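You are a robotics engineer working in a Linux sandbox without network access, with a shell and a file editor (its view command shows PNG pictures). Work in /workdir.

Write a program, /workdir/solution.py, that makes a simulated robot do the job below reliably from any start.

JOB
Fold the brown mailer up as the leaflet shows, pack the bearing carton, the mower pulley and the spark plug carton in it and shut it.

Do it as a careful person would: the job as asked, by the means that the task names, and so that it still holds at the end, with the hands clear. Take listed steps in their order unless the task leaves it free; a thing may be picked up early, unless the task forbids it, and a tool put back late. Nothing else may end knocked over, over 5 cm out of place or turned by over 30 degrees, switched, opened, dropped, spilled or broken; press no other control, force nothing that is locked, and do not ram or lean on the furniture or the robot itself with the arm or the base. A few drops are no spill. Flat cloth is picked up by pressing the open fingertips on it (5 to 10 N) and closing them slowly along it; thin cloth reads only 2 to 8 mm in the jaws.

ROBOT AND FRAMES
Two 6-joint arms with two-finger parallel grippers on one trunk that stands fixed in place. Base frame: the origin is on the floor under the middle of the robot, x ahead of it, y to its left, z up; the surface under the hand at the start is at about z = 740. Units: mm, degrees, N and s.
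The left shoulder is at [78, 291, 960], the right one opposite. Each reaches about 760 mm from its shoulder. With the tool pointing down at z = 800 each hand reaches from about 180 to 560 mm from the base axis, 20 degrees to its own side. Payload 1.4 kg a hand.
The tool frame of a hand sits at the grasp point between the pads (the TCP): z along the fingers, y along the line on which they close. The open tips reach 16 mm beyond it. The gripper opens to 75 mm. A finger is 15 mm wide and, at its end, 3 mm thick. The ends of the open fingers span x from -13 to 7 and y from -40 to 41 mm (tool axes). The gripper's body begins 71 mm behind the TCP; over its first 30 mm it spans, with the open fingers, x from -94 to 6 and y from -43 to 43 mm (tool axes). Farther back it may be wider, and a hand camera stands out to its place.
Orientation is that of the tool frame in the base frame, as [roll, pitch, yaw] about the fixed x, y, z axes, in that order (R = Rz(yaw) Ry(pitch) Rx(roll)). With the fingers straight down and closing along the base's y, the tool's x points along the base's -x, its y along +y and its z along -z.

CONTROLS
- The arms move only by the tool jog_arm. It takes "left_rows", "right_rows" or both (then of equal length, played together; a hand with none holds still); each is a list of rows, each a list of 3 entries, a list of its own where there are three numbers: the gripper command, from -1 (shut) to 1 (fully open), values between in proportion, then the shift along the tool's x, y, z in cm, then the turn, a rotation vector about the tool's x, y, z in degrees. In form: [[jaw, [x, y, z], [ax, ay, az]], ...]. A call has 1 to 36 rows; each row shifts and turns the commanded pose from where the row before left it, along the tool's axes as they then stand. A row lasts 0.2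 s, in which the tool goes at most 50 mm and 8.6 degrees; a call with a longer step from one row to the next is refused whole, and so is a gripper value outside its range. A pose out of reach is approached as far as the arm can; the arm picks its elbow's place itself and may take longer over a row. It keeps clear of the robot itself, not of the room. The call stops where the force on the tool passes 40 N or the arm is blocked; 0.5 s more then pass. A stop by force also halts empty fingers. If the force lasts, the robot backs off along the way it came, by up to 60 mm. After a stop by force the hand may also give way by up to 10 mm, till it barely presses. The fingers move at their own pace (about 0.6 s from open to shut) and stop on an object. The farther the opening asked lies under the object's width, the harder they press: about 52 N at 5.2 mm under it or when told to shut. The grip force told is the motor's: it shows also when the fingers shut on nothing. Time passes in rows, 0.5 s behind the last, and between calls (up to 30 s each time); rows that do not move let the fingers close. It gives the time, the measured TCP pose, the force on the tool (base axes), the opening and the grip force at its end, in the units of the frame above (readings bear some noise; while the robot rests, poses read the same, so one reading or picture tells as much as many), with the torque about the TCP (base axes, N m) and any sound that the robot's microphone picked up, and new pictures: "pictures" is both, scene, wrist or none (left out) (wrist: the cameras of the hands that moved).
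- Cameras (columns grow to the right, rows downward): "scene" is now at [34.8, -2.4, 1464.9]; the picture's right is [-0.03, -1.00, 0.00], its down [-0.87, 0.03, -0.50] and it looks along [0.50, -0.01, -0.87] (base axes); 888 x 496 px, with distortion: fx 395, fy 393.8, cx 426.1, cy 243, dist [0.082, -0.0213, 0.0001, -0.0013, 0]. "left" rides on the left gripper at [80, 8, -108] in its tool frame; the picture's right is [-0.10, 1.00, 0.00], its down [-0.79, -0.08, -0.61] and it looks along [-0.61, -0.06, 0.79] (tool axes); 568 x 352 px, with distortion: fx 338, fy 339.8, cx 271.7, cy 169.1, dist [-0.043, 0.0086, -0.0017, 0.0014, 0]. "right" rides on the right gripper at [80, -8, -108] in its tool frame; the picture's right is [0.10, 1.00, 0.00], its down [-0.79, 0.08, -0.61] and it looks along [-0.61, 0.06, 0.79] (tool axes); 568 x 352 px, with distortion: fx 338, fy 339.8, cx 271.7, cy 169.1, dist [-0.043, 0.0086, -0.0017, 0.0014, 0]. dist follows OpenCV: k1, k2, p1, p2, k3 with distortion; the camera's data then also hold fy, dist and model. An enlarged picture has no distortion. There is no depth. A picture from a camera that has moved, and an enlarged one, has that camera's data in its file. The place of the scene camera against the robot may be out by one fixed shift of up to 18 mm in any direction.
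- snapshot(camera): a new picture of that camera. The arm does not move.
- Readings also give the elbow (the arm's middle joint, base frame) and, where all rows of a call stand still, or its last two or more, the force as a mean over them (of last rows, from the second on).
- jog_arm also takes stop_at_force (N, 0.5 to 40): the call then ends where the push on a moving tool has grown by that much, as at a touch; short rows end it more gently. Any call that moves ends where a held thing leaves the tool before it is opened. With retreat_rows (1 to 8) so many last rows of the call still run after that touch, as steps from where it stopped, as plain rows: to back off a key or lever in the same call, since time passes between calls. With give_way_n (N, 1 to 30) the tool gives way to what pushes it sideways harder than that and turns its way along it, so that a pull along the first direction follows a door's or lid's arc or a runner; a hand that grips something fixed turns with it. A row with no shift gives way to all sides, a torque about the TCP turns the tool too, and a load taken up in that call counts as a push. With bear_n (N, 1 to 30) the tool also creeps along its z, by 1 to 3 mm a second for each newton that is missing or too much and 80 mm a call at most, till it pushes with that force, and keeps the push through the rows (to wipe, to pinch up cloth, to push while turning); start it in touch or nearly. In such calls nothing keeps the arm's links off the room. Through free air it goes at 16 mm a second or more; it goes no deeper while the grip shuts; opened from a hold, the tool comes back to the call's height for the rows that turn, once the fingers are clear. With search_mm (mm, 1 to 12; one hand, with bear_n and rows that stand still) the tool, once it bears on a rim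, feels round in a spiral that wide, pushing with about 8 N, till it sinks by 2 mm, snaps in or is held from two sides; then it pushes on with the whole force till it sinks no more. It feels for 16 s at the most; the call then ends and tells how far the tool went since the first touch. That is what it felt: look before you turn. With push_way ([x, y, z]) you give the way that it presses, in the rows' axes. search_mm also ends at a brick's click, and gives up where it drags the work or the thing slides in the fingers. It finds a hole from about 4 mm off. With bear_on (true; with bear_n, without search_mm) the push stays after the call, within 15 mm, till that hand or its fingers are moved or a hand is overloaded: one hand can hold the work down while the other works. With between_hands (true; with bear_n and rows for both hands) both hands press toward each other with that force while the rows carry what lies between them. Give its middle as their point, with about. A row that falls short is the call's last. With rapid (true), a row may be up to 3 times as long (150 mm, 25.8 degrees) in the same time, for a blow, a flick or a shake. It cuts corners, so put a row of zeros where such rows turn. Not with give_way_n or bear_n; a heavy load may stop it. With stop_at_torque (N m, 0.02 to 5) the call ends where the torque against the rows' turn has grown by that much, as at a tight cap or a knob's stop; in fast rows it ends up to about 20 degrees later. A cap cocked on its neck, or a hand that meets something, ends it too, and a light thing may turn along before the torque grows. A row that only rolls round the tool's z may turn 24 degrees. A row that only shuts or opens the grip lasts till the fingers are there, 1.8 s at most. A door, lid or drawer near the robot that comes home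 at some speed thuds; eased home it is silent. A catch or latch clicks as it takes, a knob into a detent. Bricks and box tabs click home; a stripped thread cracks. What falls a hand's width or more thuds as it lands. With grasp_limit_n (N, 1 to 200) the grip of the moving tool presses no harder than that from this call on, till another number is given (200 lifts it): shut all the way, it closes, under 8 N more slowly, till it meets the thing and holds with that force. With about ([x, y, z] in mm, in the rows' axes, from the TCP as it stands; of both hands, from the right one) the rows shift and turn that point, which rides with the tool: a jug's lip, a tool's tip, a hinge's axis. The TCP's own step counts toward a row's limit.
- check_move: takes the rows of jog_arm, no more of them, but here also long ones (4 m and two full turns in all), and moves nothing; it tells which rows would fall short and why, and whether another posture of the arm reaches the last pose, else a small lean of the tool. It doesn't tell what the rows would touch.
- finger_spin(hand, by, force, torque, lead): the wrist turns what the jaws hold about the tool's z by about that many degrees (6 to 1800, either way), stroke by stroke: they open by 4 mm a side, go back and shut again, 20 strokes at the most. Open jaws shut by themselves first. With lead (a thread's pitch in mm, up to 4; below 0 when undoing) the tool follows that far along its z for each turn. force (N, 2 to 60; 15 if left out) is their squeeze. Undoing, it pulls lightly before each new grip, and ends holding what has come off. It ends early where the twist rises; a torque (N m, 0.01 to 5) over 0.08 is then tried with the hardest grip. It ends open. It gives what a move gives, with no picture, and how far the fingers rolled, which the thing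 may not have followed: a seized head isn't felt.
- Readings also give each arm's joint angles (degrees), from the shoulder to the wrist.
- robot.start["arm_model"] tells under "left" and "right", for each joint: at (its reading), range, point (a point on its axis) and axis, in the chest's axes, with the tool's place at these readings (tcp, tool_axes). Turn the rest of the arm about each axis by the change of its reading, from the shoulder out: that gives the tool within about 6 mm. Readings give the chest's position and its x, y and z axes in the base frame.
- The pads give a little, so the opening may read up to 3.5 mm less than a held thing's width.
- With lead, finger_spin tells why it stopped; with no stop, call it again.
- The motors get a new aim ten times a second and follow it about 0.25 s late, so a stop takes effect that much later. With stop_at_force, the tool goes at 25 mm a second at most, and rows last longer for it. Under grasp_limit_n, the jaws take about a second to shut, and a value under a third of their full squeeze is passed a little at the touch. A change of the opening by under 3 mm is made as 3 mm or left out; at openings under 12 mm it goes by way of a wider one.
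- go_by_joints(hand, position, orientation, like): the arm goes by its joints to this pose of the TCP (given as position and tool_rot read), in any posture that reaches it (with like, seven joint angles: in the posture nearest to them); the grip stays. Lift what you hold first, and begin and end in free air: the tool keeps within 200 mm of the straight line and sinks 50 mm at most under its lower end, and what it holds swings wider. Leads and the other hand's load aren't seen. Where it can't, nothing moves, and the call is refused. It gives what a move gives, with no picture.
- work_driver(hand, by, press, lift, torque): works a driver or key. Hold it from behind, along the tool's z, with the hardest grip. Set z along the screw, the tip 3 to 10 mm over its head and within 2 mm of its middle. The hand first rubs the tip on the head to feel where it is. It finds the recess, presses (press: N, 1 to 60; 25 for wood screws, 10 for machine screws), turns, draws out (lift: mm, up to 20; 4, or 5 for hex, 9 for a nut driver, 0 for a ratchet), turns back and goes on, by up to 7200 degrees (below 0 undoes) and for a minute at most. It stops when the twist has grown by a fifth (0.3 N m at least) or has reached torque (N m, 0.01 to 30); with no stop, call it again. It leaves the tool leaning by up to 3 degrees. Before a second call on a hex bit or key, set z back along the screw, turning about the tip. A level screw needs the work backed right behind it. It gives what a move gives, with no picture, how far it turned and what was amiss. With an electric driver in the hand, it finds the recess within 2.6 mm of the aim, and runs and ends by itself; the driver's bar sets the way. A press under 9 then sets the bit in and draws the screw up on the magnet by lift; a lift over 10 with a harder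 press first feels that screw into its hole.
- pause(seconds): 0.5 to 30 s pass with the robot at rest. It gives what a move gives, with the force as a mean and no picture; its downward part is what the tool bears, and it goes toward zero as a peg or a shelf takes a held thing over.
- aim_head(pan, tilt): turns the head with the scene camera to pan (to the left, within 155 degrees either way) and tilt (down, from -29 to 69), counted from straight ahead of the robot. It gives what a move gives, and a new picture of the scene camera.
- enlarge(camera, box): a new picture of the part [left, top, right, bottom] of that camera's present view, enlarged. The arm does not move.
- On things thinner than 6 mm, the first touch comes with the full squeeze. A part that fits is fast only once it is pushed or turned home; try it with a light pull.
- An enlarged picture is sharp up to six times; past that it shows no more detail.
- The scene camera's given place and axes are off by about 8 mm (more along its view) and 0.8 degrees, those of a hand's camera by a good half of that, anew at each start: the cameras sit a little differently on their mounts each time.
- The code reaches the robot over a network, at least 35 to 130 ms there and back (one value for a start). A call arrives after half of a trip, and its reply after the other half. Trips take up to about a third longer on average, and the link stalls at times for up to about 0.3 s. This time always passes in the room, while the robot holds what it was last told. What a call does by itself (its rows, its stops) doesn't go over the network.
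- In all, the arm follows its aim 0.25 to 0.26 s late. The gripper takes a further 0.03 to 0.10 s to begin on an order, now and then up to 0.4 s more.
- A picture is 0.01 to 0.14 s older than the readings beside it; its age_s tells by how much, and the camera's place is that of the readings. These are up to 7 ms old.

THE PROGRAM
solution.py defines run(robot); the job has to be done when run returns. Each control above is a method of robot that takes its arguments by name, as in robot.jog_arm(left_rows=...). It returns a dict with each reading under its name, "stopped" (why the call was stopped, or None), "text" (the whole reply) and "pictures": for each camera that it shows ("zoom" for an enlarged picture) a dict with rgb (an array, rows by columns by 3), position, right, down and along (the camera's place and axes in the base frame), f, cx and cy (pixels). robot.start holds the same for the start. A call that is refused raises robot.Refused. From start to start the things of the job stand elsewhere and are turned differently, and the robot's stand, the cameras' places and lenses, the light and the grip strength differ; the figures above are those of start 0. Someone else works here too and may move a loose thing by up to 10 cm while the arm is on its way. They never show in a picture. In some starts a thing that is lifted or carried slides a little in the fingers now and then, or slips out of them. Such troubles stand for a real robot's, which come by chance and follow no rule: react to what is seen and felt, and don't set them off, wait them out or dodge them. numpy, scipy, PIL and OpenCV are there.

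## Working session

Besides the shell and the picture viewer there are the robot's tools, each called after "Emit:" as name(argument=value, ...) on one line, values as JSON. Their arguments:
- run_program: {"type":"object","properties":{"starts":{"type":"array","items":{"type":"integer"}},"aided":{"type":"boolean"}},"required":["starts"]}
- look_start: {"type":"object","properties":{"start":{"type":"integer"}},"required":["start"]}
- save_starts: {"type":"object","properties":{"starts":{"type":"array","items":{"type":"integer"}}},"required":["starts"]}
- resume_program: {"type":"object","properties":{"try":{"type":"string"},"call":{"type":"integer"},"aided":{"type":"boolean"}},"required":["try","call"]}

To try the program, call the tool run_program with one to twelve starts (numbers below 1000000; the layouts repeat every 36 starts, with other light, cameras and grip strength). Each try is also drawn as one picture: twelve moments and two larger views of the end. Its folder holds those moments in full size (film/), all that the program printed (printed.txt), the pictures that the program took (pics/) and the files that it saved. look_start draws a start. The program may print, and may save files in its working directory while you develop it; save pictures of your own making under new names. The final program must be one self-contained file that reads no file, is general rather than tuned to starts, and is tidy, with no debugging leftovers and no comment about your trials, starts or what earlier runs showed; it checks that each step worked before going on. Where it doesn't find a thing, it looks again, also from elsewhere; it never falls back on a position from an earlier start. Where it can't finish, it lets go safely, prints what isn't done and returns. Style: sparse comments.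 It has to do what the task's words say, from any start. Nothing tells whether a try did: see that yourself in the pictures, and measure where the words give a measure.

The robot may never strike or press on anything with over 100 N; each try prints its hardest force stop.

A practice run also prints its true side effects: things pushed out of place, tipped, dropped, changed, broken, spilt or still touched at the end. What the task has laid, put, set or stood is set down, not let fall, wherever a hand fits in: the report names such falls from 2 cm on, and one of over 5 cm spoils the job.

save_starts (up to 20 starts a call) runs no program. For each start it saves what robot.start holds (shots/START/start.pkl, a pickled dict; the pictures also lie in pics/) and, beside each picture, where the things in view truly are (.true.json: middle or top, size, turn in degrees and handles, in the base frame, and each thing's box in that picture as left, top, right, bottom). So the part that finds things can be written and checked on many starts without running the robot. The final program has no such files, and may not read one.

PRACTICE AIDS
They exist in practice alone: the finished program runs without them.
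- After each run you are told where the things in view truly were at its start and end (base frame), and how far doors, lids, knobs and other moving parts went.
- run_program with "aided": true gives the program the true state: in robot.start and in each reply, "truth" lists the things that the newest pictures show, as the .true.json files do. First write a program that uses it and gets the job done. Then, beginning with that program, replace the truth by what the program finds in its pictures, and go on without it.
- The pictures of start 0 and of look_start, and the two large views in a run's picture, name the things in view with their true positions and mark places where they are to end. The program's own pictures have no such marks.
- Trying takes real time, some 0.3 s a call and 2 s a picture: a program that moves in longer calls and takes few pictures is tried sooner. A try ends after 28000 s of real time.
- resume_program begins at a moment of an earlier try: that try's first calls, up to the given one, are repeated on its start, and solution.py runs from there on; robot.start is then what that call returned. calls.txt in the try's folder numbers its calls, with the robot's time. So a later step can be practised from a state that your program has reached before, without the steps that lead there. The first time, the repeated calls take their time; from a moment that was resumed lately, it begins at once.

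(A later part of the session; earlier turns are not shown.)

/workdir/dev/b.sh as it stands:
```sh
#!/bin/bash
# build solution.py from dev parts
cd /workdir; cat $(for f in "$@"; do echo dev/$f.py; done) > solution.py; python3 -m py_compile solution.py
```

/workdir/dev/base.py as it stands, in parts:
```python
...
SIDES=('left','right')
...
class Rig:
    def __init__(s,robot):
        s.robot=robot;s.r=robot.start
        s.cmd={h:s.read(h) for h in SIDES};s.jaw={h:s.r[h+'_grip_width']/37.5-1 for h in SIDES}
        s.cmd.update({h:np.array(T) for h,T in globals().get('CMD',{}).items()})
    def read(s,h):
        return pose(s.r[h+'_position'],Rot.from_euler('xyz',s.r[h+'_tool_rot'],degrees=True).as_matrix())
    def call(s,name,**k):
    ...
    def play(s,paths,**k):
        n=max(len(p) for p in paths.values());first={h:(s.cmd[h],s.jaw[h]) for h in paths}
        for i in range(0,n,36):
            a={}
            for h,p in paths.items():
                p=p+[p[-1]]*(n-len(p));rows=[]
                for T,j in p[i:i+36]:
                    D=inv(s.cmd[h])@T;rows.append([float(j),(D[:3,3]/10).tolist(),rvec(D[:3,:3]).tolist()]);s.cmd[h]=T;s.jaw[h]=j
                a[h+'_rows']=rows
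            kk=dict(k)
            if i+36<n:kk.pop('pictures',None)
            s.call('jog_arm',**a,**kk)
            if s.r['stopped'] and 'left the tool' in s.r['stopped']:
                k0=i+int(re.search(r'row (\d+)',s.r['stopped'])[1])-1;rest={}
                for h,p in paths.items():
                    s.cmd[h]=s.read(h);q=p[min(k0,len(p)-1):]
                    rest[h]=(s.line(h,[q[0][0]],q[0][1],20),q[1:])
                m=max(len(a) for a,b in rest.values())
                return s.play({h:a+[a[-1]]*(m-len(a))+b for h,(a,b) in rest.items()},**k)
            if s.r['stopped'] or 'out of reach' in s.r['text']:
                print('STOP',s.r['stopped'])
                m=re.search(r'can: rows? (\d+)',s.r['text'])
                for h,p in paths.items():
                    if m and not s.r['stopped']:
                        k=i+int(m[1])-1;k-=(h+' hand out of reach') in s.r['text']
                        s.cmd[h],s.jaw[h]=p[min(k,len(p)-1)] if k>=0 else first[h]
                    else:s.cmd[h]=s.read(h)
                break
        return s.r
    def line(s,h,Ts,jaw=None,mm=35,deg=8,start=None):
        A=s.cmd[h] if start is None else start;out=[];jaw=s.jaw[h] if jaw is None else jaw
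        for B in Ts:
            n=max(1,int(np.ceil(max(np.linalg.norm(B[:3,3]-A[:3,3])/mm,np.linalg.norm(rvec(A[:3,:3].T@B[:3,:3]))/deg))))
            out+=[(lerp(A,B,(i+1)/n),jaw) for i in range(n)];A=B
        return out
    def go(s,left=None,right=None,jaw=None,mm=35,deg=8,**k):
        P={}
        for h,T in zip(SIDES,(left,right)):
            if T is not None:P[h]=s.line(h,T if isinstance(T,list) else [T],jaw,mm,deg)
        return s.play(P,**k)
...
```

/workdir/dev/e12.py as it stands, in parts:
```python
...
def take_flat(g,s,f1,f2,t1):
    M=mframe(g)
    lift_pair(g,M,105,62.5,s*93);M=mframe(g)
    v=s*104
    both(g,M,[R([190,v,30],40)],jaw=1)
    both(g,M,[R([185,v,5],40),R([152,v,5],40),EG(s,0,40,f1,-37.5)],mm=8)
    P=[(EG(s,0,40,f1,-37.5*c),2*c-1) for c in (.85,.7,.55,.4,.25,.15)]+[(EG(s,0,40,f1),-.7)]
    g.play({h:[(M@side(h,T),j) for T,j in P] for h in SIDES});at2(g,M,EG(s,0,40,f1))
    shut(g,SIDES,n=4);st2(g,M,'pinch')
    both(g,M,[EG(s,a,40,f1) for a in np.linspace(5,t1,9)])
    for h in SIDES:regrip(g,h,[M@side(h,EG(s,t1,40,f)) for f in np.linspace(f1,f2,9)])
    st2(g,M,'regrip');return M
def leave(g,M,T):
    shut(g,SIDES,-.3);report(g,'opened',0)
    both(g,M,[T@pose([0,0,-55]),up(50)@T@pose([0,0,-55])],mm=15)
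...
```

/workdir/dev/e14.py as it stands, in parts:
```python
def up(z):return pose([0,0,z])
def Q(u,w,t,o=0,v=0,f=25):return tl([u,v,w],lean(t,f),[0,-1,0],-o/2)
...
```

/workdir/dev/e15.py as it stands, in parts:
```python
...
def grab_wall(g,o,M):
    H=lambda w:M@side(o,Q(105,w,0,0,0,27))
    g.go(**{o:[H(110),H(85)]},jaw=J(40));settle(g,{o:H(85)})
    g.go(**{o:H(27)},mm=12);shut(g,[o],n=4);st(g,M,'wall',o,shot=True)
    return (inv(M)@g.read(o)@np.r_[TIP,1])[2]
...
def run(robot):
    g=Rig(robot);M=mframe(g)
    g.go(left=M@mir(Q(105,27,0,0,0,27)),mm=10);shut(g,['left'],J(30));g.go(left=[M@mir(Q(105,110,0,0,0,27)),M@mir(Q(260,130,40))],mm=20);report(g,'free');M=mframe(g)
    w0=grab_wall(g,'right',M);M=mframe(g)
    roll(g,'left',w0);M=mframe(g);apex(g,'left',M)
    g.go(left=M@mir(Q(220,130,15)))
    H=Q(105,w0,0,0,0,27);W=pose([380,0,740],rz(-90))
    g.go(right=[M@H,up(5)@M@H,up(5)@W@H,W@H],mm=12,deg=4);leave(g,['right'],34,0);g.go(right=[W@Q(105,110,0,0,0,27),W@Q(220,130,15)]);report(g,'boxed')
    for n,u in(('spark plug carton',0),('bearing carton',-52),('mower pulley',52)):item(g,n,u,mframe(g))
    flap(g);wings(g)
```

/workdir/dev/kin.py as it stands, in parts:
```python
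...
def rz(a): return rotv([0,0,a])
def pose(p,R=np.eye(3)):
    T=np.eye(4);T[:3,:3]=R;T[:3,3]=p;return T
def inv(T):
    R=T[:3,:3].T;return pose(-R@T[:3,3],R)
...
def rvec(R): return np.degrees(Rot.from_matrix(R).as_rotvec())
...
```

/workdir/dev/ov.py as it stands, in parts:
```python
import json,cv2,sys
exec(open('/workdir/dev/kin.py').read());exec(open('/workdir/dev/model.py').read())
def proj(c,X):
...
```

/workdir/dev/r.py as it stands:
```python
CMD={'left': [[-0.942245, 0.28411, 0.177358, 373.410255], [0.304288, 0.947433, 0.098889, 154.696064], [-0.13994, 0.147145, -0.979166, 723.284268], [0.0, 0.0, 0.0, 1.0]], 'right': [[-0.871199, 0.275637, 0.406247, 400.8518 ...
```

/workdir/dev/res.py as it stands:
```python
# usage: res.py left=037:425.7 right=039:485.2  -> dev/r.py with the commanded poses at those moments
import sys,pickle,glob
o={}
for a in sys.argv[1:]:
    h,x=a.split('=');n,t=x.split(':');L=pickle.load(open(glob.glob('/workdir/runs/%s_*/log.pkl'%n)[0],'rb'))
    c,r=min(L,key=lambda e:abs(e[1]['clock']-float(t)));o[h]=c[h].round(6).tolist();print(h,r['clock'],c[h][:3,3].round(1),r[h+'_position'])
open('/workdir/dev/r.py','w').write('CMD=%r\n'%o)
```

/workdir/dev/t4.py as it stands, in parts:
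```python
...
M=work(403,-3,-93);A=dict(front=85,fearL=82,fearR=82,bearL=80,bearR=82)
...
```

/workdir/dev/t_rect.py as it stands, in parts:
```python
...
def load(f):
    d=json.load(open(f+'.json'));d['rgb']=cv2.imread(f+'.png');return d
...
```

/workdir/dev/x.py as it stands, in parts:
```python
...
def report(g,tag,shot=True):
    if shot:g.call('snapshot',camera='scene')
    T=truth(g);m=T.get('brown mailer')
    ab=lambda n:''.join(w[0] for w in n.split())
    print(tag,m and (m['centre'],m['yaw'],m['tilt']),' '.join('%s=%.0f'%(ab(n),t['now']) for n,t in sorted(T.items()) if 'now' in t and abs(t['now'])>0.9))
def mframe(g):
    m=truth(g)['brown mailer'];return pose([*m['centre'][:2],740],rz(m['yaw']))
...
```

Emit:
resume_program(try="runs/043_start7", call=175, aided=true)

```text
start 7: the program crashed; ended at 502 s after 17 calls; force stops 0; side effects: spares box right side is still touched; spares box right inner is still touched; picture: runs/044_start7/film.png
truly, at the start (base frame, mm): brown mailer middle [367.0, -46.0, 741.0], turned -90.0 degrees; bearing carton middle [418.0, 270.0, 748.0], turned 34.0 degrees; brown mailer inside top [371.0, -46.0, 743.0], turned -90.0 degrees; mower pulley middle [452.0, -342.0, 748.0], turned -23.0 degrees; spark plug carton middle [492.0, 403.0, 749.0], turned -170.0 degrees; brown mailer left inner wall middle [368.0, 169.0, 741.0], turned to 0.0 degrees (shut 90.0, open 0.0); brown mailer right front ear middle [268.0, -180.0, 741.0], turned to -0.0 degrees (shut 90.0, open 0.0); brown mailer right outer wall middle [367.0, -188.0, 741.0], turned to 0.0 degrees (shut 90.0, open 0.0); brown mailer front wall middle [268.0, -45.0, 741.0], turned to 0.0 degrees (shut 90.0, open 0.0); brown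 mailer left wall top middle [368.0, 133.0, 741.0], turned to 0.0 degrees (shut 90.0, open 0.0); brown mailer right wall top middle [366.0, -225.0, 741.0], turned to 0.0 degrees (shut 90.0, open 0.0); brown mailer left outer wall middle [368.0, 96.0, 741.0], turned to 0.0 degrees (shut 90.0, open 0.0); brown mailer left front ear middle [269.0, 90.0, 741.0], turned to -0.0 degrees (shut 90.0, open 0.0); brown mailer right inner wall middle [366.0, -261.0, 741.0], turned to 0.0 degrees (shut 90.0, open 0.0); brown mailer right back ear middle [465.0, -181.0, 741.0], turned to 0.0 degrees (shut 90.0, open 0.0); brown mailer back wall middle [467.0, -46.0, 741.0], turned to -0.0 degrees (shut 90.0, open 0.0)
truly, at the end (base frame, mm): brown mailer middle [490.0, -44.0, 741.0], turned -119.0 degrees; bearing carton middle [427.0, 297.0, 748.0], turned 34.0 degrees; brown mailer inside top [493.0, -46.0, 743.0], turned -119.0 degrees; mower pulley middle [452.0, -342.0, 748.0], turned -23.0 degrees; spark plug carton middle [492.0, 403.0, 749.0], turned -170.0 degrees; brown mailer right inner wall middle [440.0, -133.0, 776.0], turned to 96.4 degrees (shut 90.0, open 0.0); brown mailer right outer wall middle [437.0, -139.0, 775.0], turned to 90.2 degrees (shut 90.0, open 0.0); brown mailer right wall top middle [439.0, -135.0, 809.0], turned to 84.0 degrees (shut 90.0, open 0.0); brown mailer right front ear middle [406.0, -117.0, 775.0], turned to 89.8 degrees (shut 90.0, open 0.0); brown mailer front wall middle [431.0, -11.0, 775.0], turned to 87.6 degrees (shut 90.0, open 0.0); brown mailer right lid wing middle [497.0, -187.0, 874.0], turned to -9.9 degrees (shut 90.0, open 0.0); brown mailer back wall middle [549.0, -77.0, 775.0], turned to 88.2 degrees (shut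 90.0, open 0.0); brown mailer lid middle [552.0, -79.0, 873.0], turned to -0.7 degrees (shut 90.0, open 0.0); brown mailer left lid wing middle [612.0, 28.0, 875.0], turned to 0.1 degrees (shut 90.0, open 0.0); brown mailer left inner wall middle [595.0, 144.0, 742.0], turned to 0.1 degrees (shut 90.0, open 0.0); brown mailer left wall top middle [577.0, 112.0, 742.0], turned to 0.0 degrees (shut 90.0, open 0.0)
truly, parts that move: brown mailer left inner wall turns from 90 (shut) to 0 (open) degrees: 0 at the start, 0 to 0.7 on the way, 0.1 at the end; brown mailer right front ear turns from 90 (shut) to 0 (open) degrees: -0 at the start, -0 to 89.8 on the way, 89.8 at the end; brown mailer right outer wall turns from 90 (shut) to 0 (open) degrees: 0 at the start, 0 to 90.2 on the way, 90.2 at the end; brown mailer front wall turns from 90 (shut) to 0 (open) degrees: 0 at the start, 0 to 87.6 on the way, 87.6 at the end; brown mailer left wall top turns from 90 (shut) to 0 (open) degrees: 0 at the start, 0 to 0.8 on the way, 0 at the end; brown mailer right wall top turns from 90 (shut) to 0 (open) degrees: 0 at the start, 0 to 84 on the way, 84 at the end; brown mailer left outer wall turns from 90 (shut) to 0 (open) degrees: 0 at the start, 0 to 0.6 on the way, -0 at the end; brown mailer left front ear turns from 90 (shut) to 0 (open) degrees: -0 at the start, -0 to 89.1 on the way, 82.4 at the end
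free ([473.0, -25.0, 741.0], -108.0, 0) bw=88 fw=87 lfe=83 riw=96 rlw=-10 row=90 rwt=83
wall tip [107.  -0.  28.] cmd [105.   0.  27.] F [ 0.9 -0.6  0. ] w9 ([482.0, -34.0, 742.0], -114.0, 0) bw=88 fw=88 lbe=79 lfe=82 riw=97 rlw=-10 row=90 rwt=84
   >> left hand out of reach, approached as far as the arm can: row 4 (row 4: the arm can't take that pose from this posture; short by 27.0 mm and 5.0 degrees)
STOP None
   >> left hand out of reach, approached as far as the arm can: row 1 (row 1: the arm can't take that pose from this posture; short by 32.0 mm and 3.0 degrees)
STOP None
   >> left hand out of reach, approached as far as the arm can: row 1 (row 1: the arm can't take that pose from this posture; short by 24.0 mm and 3.0 degrees)
STOP None
tilt ([489.0, -36.0, 753.0], -117.0, 6) bw=88 fw=88 lfe=82 riw=97 rlw=-10 row=90 rwt=84
under ([489.0, -36.0, 753.0], -117.0, 6) bw=88 fw=88 riw=97 rlw=-10 row=90 rwt=84
press tip [113.  -6.  22.] cmd [182. -60. -22.] F [-1.7  0.8 19.8] w8 ([490.0, -44.0, 741.0], -119.0, 0) bw=88 fw=88 lfe=82 riw=96 rlw=-10 row=90 rwt=84
Traceback (most recent call last):
  File "solution.py", line 338, in run
    roll(g,'left',w0);M=mframe(g);apex(g,'left',M)
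    ~~~~^^^^^^^^^^^^^
  File "solution.py", line 257, in roll
    g.play({h:[A(a,122,0) for a in np.linspace(6,45,11)]},pictures='both');st(g,M,'45',h)
               ~^^^^^^^^^
  File "solution.py", line 256, in A
    def A(a,r,k,F=2.3):return U(108.2+r*cosd(a)+3*sind(a),1.5+r*sind(a)-3*cosd(a),58,k,-F*sind(a),F*cosd(a))
                              ~^^^^^^^^^^^^^^^^^^^^^^^^^^^^^^^^^^^^^^^^^^^^^^^^^^^^^^^^^^^^^^^^^^^^^^^^^^^^^
  File "solution.py", line 255, in U
    def U(u,w,t,k,fu,fw):return loaded(h,S(Q(u,w,t,-k)),V(fu,fw),TIP+[0,-sg*k/2,0]),J(k) if k>0 else -1
                                ~~~~~~^^^^^^^^^^^^^^^^^^^^^^^^^^^^^^^^^^^^^^^^^^^^^
  File "solution.py", line 55, in loaded
    return fk(side,q+jac(side,q,at)[:3].T@F/KP)
                     ~~~^^^^^^^^^^^
  File "solution.py", line 49, in jac
    T=fk(side,q);J=np.zeros((6,6))
  File "solution.py", line 22, in fk
    R=rz(-s*q[0]);p=np.array([60,300*s,960.])+R@[20,0,0];P=[p]
            ~^^^
TypeError: 'NoneType' object is not subscriptable
```

```bash
cd /workdir; cat > dev/lg.py <<'E'
# usage: lg.py RUN [first last]: tip positions (mailer frame of first truth) per logged call
import sys,pickle,glob
exec(open('/workdir/dev/kin.py').read());np.set_printoptions(precision=0,suppress=True,linewidth=200)
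L=pickle.load(open(glob.glob('/workdir/runs/%s_*/log.pkl'%sys.argv[1])[0],'rb'))
a,b=(float(x) for x in sys.argv[2:4]) if len(sys.argv)>2 else (0,1e9);M=None
for c,r in L:
    if not a<=r['clock']<=b:continue
    m=[t for t in r['truth'] if t['name']=='brown mailer']
    if M is None and m:M=pose([*m[0]['centre'][:2],740],rz(m[0]['yaw']))
    o='%.1f '%r['clock']+(str((*m[0]['centre'],m[0]['yaw'],m[0]['tilt'])).replace('.0','') if m else '')
    for h in('left','right'):
        T=pose(r[h+'_position'],Rot.from_euler('xyz',r[h+'_tool_rot'],degrees=True).as_matrix());q=[2,0,16,1]
        o+=' %s %s c%s r%s w%.0f'%(h[0].upper(),(inv(M)@T@q)[:3],(inv(M)@c[h]@q)[:3],M[:3,:3].T@rvec(T[:3,:3]@c[h][:3,:3].T),r[h+'_grip_width'])
    print(' '.join(o.replace('. ',' ').replace('.]',']').split()).replace('[ ','['))
E
python dev/lg.py 044 0 492
```

```text
481.5 (468, -15, 785, -109, 11) L [-109 -5 80] c[-106 -44 27] r[12 1 0] w2 R [103 -36 103] c[102 -31 110] r[0 -1 -0] w0
482.8 (473, -25, 741, -108, 0) L [-104 6 87] c[-106 -44 27] r[15 -1 1] w30 R [103 -35 103] c[102 -31 110] r[0 -1 -0] w0
486.2 (473, -25, 741, -108, 0) L [-257 -25 199] c[-261 -55 130] r[19 -3 2] w30 R [103 -35 103] c[102 -31 110] r[0 -1 -0] w0
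487.5 (473, -25, 741, -108, 0) L [-257 -25 199] c[-261 -55 130] r[19 -3 2] w30 R [112 6 83] c[113 10 85] r[0 -0 -0] w40
488.2 (473, -25, 741, -108, 0) L [-257 -25 199] c[-261 -55 130] r[19 -3 2] w30 R [115 9 84] c[114 13 86] r[0 -0 -0] w40
489.0 (473, -25, 741, -108, 0) L [-257 -25 199] c[-261 -55 130] r[19 -3 2] w30 R [114 9 84] c[112 14 87] r[0 -1 -0] w40
490.6 (473, -25, 741, -108, 0) L [-257 -25 199] c[-261 -55 130] r[19 -3 2] w30 R [114 10 29] c[113 10 27] r[0 0 -0] w40
```

View /workdir/runs/044_start7/film.png

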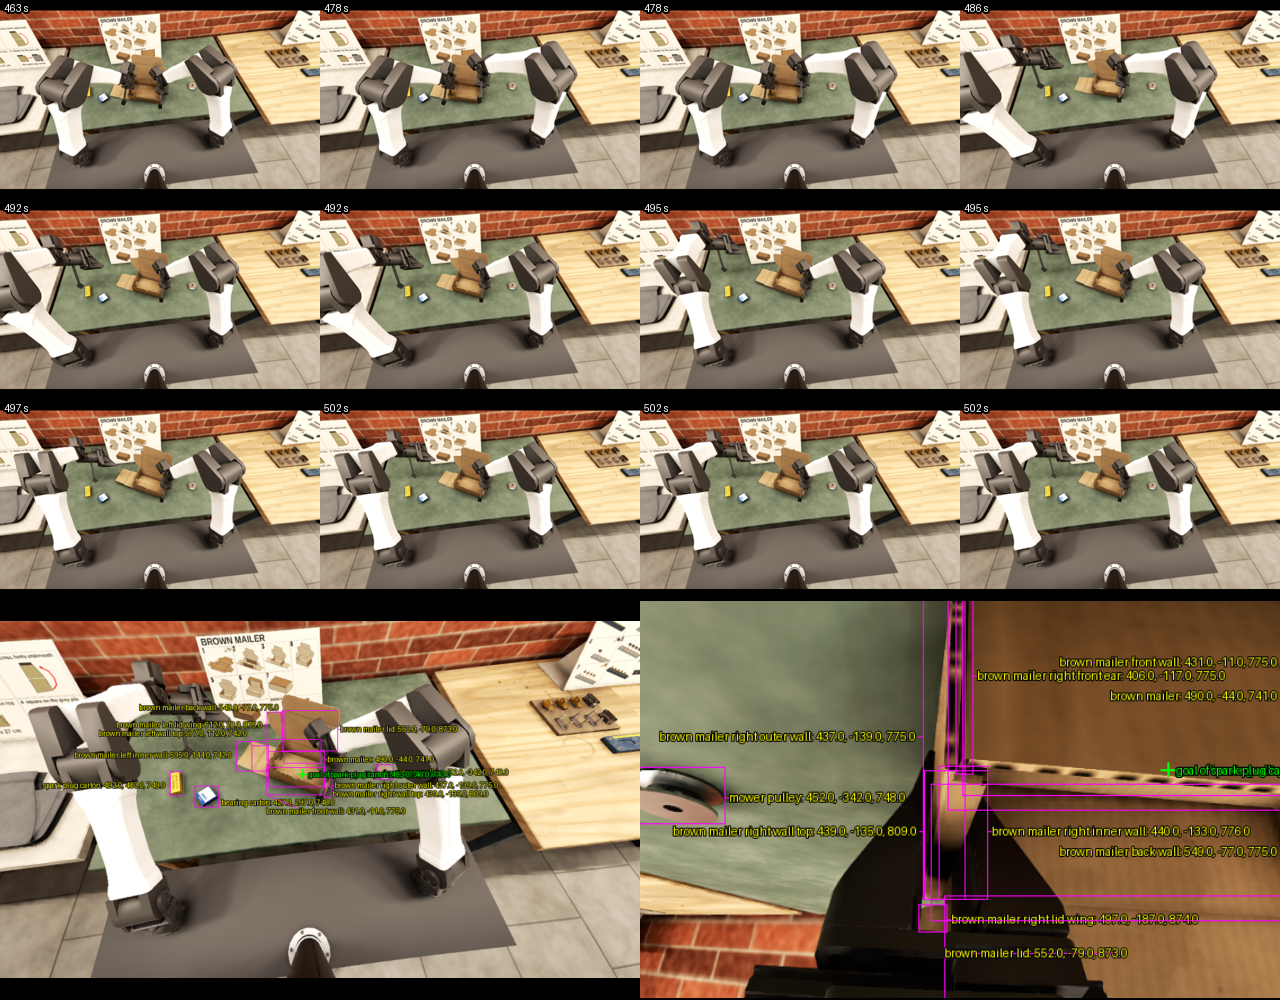

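```bash
cd /workdir
python - <<'E'
s=open('dev/base.py').read()
s=s.replace("""                m=max(len(a) for a,b in rest.values())
""","""                for h in SIDES:
                    if h not in paths:C=s.cmd[h];s.cmd[h]=s.read(h);rest[h]=(s.line(h,[C],None,20),[])
                m=max(len(a) for a,b in rest.values())
""")
s=s.replace("""                    else:s.cmd[h]=s.read(h)
                break""","""                    else:s.cmd[h]=s.read(h)
                if s.r['stopped']:s.cmd={h:s.read(h) for h in SIDES}
                break""")
open('dev/base.py','w').write(s)
s=open('dev/e15.py').read()
s=s.replace("""    w0=grab_wall(g,'right',M);M=mframe(g)
""","""    w0=grab_wall(g,'right',M);H=Q(105,w0,0,0,0,27);W=pose([400,-20,740],rz(-87))
    g.go(right=[up(3)@M@H,up(3)@W@H,W@H],mm=12,deg=4);report(g,'moved');M=mframe(g)
""").replace("H=Q(105,w0,0,0,0,27);W=pose([380,0,740],rz(-90))\n    g.go(right=[M@H,up(5)@M@H,","M=W;W=pose([380,0,740],rz(-86))\n    g.go(right=[M@H,up(5)@M@H,")
open('dev/e15.py','w').write(s)
E
python dev/res.py right=043:478; dev/b.sh kin model r base x ops lidp e14 e15
```

```text
right 478.4 [400.9 -99.6 865.3] [395.9, -99.8, 858.0]
```

Emit:
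resume_program(try="runs/043_start7", call=175, aided=true)

```text
start 7: the program crashed; ended at 683 s after 127 calls; force stops 1, the hardest at 40 N; side effects: spares pulley was dropped, not set down; spares spark was dropped, not set down; mower pulley was let fall 5 cm into its place; spark plug carton was let fall 5 cm into its place; picture: runs/045_start7/film.png
truly, at the start (base frame, mm): brown mailer middle [367.0, -46.0, 741.0], turned -90.0 degrees; bearing carton middle [418.0, 270.0, 748.0], turned 34.0 degrees; brown mailer inside top [371.0, -46.0, 743.0], turned -90.0 degrees; mower pulley middle [452.0, -342.0, 748.0], turned -23.0 degrees; spark plug carton middle [492.0, 403.0, 749.0], turned -170.0 degrees; brown mailer left inner wall middle [368.0, 169.0, 741.0], turned to 0.0 degrees (shut 90.0, open 0.0); brown mailer right front ear middle [268.0, -180.0, 741.0], turned to -0.0 degrees (shut 90.0, open 0.0); brown mailer right outer wall middle [367.0, -188.0, 741.0], turned to 0.0 degrees (shut 90.0, open 0.0); brown mailer front wall middle [268.0, -45.0, 741.0], turned to 0.0 degrees (shut 90.0, open 0.0); brown mailer left wall top middle [368.0, 133.0, 741.0], turned to 0.0 degrees (shut 90.0, open 0.0); brown mailer right wall top middle [366.0, -225.0, 741.0], turned to 0.0 degrees (shut 90.0, open 0.0); brown mailer left outer wall middle [368.0, 96.0, 741.0], turned to 0.0 degrees (shut 90.0, open 0.0); brown mailer left front ear middle [269.0, 90.0, 741.0], turned to -0.0 degrees (shut 90.0, open 0.0); brown mailer right inner wall middle [366.0, -261.0, 741.0], turned to 0.0 degrees (shut 90.0, open 0.0); brown mailer right back ear middle [465.0, -181.0, 741.0], turned to 0.0 degrees (shut 90.0, open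 0.0); brown mailer back wall middle [467.0, -46.0, 741.0], turned to -0.0 degrees (shut 90.0, open 0.0)
truly, at the end (base frame, mm): brown mailer middle [398.0, -80.0, 741.0], turned -75.0 degrees; bearing carton middle [401.0, -53.0, 751.0], turned 14.0 degrees; brown mailer inside top [402.0, -79.0, 743.0], turned -75.0 degrees; mower pulley middle [439.0, -221.0, 748.0], turned -178.0 degrees; spark plug carton middle [397.0, -8.0, 752.0], turned -168.0 degrees; brown mailer left lid wing middle [415.0, 47.0, 873.0], turned to 30.1 degrees (shut 90.0, open 0.0); brown mailer right lid wing middle [465.0, -178.0, 872.0], turned to 56.6 degrees (shut 90.0, open 0.0); brown mailer left wall top middle [372.0, 21.0, 808.0], turned to 93.0 degrees (shut 90.0, open 0.0); brown mailer right wall top middle [425.0, -182.0, 809.0], turned to 84.1 degrees (shut 90.0, open 0.0); brown mailer left outer wall middle [371.0, 25.0, 775.0], turned to 89.6 degrees (shut 90.0, open 0.0); brown mailer right outer wall middle [426.0, -185.0, 775.0], turned to 89.6 degrees (shut 90.0, open 0.0); brown mailer right inner wall middle [424.0, -179.0, 776.0], turned to 95.2 degrees (shut 90.0, open 0.0); brown mailer tuck flap middle [441.0, -69.0, 966.0], turned to 15.4 degrees (shut 90.0, open 0.0); brown mailer lid middle [457.0, -65.0, 873.0], turned to 6.1 degrees (shut 90.0, open 0.0); brown mailer front wall middle [334.0, -97.0, 775.0], turned to 89.5 degrees (shut 90.0, open 0.0); brown mailer back wall middle [463.0, -64.0, 775.0], turned to 89.4 degrees (shut 90.0, open 0.0)
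truly, parts that move: brown mailer left inner wall turns from 90 (shut) to 0 (open) degrees: 0 at the start, 0 to 108.8 on the way, 86.3 at the end; brown mailer right front ear turns from 90 (shut) to 0 (open) degrees: -0 at the start, -0 to -0 on the way, -0 at the end; brown mailer right outer wall turns from 90 (shut) to 0 (open) degrees: 0 at the start, 0 to 90.4 on the way, 89.6 at the end; brown mailer front wall turns from 90 (shut) to 0 (open) degrees: 0 at the start, 0 to 89.5 on the way, 89.5 at the end; brown mailer left wall top turns from 90 (shut) to 0 (open) degrees: 0 at the start, 0 to 99.5 on the way, 93 at the end; brown mailer right wall top turns from 90 (shut) to 0 (open) degrees: 0 at the start, 0 to 84.6 on the way, 84.1 at the end; brown mailer left outer wall turns from 90 (shut) to 0 (open) degrees: 0 at the start, -0.1 to 90.4 on the way, 89.6 at the end; brown mailer left front ear turns from 90 (shut) to 0 (open) degrees: -0 at the start, -0 to 90 on the way, 89.6 at the end
lbe=90 lfe=90 liw=86 low=90 lwt=93 l=19 rlw=-9 rwt=84 tf=41
100 l e[ 5 9 21] r[ 3 -3 -2] w2 r e[-5 7 28] r[ 4 2 -1] w50 | ([389.0, -60.0, 742.0], -88.0, 0) bw=91 fw=89 lfe=90 liw=86 low=90 lwt=93 l=19 rlw=-9 rwt=84 tf=41
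sq l e[ 3 17 20] r[ 5 -2 0] w2 r e[ 2 11 30] r[ 5 -0 0] w6 | ([403.0, -60.0, 742.0], -85.0, 0) bw=90 lbe=90 lfe=90 liw=86 llw=-2 low=90 lwt=93 l=21 rlw=-9 rwt=84 tf=-3
flap done ([392.0, -63.0, 741.0], -87.0, 0) bw=91 lbe=90 lfe=90 liw=86 low=90 lwt=93 l=8 rlw=-9 rwt=84 tf=15
   >> right hand out of reach, approached as far as the arm can: row 12 (row 12: joint 4, 6 at its end (1 is at the shoulder); short by 5.0 mm and 6.0 degrees)
STOP None
   >> right hand out of reach, approached as far as the arm can: row 1 (row 1: joint 4, 6 at its end (1 is at the shoulder); short by 16.0 mm and 4.0 degrees)
STOP None
   >> right hand out of reach, approached as far as the arm can: row 1 (row 1: joint 4, 6 at its end (1 is at the shoulder); short by 16.0 mm and 4.0 degrees)
STOP None
pinch l e[-1 -1 0] r[-2 -0 1] w2 r e[23 5 31] r[-2 -3 -9] w5 | ([404.0, -66.0, 742.0], -84.0, 0) lbe=90 lfe=90 liw=86 low=90 lwt=93 l=4 rbe=90 rlw=10 row=90 rwt=84
turned l e[ 7 -4 -4] r[-1 1 -3] w2 r e[ 2 -0 36] r[-7 -2 -5] w2 | ([400.0, -89.0, 743.0], -73.0, 1) bw=90 fw=90 llw=78 l=2 rlw=113 tf=15
set ([398.0, -80.0, 741.0], -75.0, 0) bw=89 fw=90 llw=30 low=90 lwt=93 l=6 riw=95 rlw=57 row=90 rwt=84 tf=15
Traceback (most recent call last):
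  File "solution.py", line 347, in run
    flap(g);wings(g)
            ~~~~~^^^
  File "solution.py", line 330, in wings
    g.play({h:g.line(h,[P(h,48,0,45)[0]],P(h,48,0)[1]) for h in SIDES});settle(g,{h:P(h,48,0,45)[0] for h in SIDES})
                        ~^^^^^^^^^^^
  File "solution.py", line 329, in P
    return loaded(h,T,M[:3,0]*(F if h=='left' else -F)*sind(ph),TIP),J(k+4*(ph<150))
           ~~~~~~^^^^^^^^^^^^^^^^^^^^^^^^^^^^^^^^^^^^^^^^^^^^^^^^^^^
  File "solution.py", line 55, in loaded
    return fk(side,q+jac(side,q,at)[:3].T@F/KP)
                     ~~~^^^^^^^^^^^
  File "solution.py", line 49, in jac
    T=fk(side,q);J=np.zeros((6,6))
  File "solution.py", line 22, in fk
    R=rz(-s*q[0]);p=np.array([60,300*s,960.])+R@[20,0,0];P=[p]
            ~^^^
TypeError: 'NoneType' object is not subscriptable
```

```bash
cd /workdir; cat > dev/pr.sh <<'E'
#!/bin/bash
# pr.sh RUN first last : printed lines without unchanged angles
python3 - "$@" <<'P'
import sys,glob,re
L=open(glob.glob('/workdir/runs/%s_*/printed.txt'%sys.argv[1])[0]).read().split('\n');last={}
a,b=(int(x) for x in sys.argv[2:4]) if len(sys.argv)>2 else (0,999)
for i,l in enumerate(L):
    def f(m):
        k,v=m[1],int(m[2])
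        if abs(last.get(k,0)-v)<2:return ''
        last[k]=v;return m[0]
    l=re.sub(r' ([a-z]{1,3})=(-?\d+)',f,l).replace('.0','').replace('out of reach, approached as far as the arm can','OOR')
    l=re.sub(r'\[ +','[',re.sub(r'\.(?=[ \]])','',l))
    if a<=i<b and l!='STOP None':print(i,' '.join(l.split())[:200])
P
E
chmod +x dev/pr.sh; dev/pr.sh 045 0 48
```

```text
0 free ([435, -7, 741], -106, 0) bw=87 fw=87 riw=96 rlw=-10 row=90 rwt=83
1 wall tip [106 2 29] cmd [105 0 27] F [-0.6 0.6 0.6] w9 ([443, -14, 742], -112, 0) lfe=82
2 moved ([409, -25, 742], -93, 1) lbe=79
3 tilt ([419, -28, 760], -98, 10)
4 under ([419, -28, 760], -98, 10)
5 press tip [113 -5 25] cmd [163 -79 -16] F [-3.5 0.7 18.3] w8 ([415, -34, 742], -98, 0) liw=4 low=7 lwt=4
6 45 tip [-195 1 71] cmd [-190 -1 94] F [-2.2 -0.5 -3.7] w0 ([414, -34, 742], -98, 0) liw=10 low=29 lwt=12
7 90 tip [-124 -3 75] cmd [-124 -3 93] F [-1.7 -0.4 1.3] w68 ([414, -34, 741], -98, 0) lbe=89 lfe=89 liw=5 low=88 lwt=6 rbe=90
8 top tip [-91 -10 50] cmd [-91 -15 61] F [-1.6 -3.2 0.5] w68 ([414, -34, 741], -98, 0) liw=12 low=90 lwt=62
9 t28 tip [-82 -12 34] cmd [-69 -22 53] F [-4.3 -1.4 0.7] w56 ([414, -34, 741], -98, 0) liw=15 lwt=99
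10 t0 tip [-87 -13 20] cmd [-55 -10 39] F [-7.1 -2.8 6 ] w43 ([414, -35, 741], -98, 0) liw=44
11 low tip [-88 -13 -1] cmd [-74 -22 1] F [-4.2 -2.4 13.2] w42 ([414, -35, 741], -98, 0) liw=52
12 shut tip [-104 -10 -0] cmd [-111 -10 11] F [-0.2 0.1 4.7] w9 ([414, -38, 741], -98, 0) liw=109 lwt=71 rwt=85
13 open tip [-107 -7 1] cmd [-105 -0 22] F [-0.3 -0.3 0.3] w26 ([414, -38, 741], -98, 0) liw=100 lwt=79
14 >> heard: click, click
15 apex tip [-104 -32 38] cmd [-127 -57 21] F [2.6 0.5 4.6] w0 ([414, -38, 741], -98, 0)
16 boxed ([389, -8, 741], -92, 0) rwt=83
17 >> stopped in row 4 (left hand): the force on the tool passed its limit at 40 N (the readings are from after the stop); the commanded pose is now the measured one
18 STOP stopped in row 4 (left hand): the force on the tool passed its limit at 40 N (the readings are from after the stop); the commanded pose is now the measured one
19 spark plug carton [-64.5 20.1 12 ]
20 bearing carton [-31.2 15.8 22 ]
21 mower pulley [135.9 47.6 8 ]
22 flap ([378, -54, 741], -89, 0) bw=89 liw=86 lwt=93
23 L l e[-3 3 5] r[0 -1 0] w2 r e[6 -15 -11] r[-6 -3 0] w62 | ([390, -59, 741], -88, 0) fw=89
24 >> right hand OOR: row 11 (row 11: joint 4 at its end (1 is at the shoulder); short by 5 mm and 2 degrees)
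26 >> right hand OOR: row 1 (row 1: joint 4 at its end (1 is at the shoulder); short by 16 mm and 6 degrees)
28 >> right hand OOR: row 1 (row 1: joint 4 at its end (1 is at the shoulder); short by 14 mm and 5 degrees)
30 R l e[5 9 27] r[5 -3 -1] w2 r e[47 -7 -8] r[-3 -5 -13] w5 | ([388, -59, 742], -90, 0) llw=4 l=-5 tf=-14
31 turned l e[2 9 27] r[5 -4 -2] w2 r e[45 -6 19] r[-1 -3 -17] w2 | ([386, -57, 744], -91, 1) tf=84
32 set l e[6 9 22] r[3 -3 -2] w2 r e[22 -24 -9] r[-7 -4 -13] w30 | ([389, -60, 741], -88, 0) bw=91 l=19 tf=41
33 100 l e[5 9 21] r[3 -3 -2] w2 r e[-5 7 28] r[4 2 -1] w50 | ([389, -60, 742], -88, 0)
34 sq l e[3 17 20] r[5 -2 0] w2 r e[2 11 30] r[5 -0 0] w6 | ([403, -60, 742], -85, 0) llw=-2 l=21 tf=-3
35 flap done ([392, -63, 741], -87, 0) l=8 tf=15
36 >> right hand OOR: row 12 (row 12: joint 4, 6 at its end (1 is at the shoulder); short by 5 mm and 6 degrees)
38 >> right hand OOR: row 1 (row 1: joint 4, 6 at its end (1 is at the shoulder); short by 16 mm and 4 degrees)
40 >> right hand OOR: row 1 (row 1: joint 4, 6 at its end (1 is at the shoulder); short by 16 mm and 4 degrees)
42 pinch l e[-1 -1 0] r[-2 -0 1] w2 r e[23 5 31] r[-2 -3 -9] w5 | ([404, -66, 742], -84, 0) l=4 rlw=10
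43 turned l e[7 -4 -4] r[-1 1 -3] w2 r e[2 -0 36] r[-7 -2 -5] w2 | ([400, -89, 743], -73, 1) llw=78 l=2 rlw=113
44 set ([398, -80, 741], -75, 0) bw=89 llw=30 l=6 rlw=57
45 Traceback (most recent call last):
46 File "<frozen runpy>", line 203, in _run_module_as_main
47 File "<frozen runpy>", line 88, in _run_code
```

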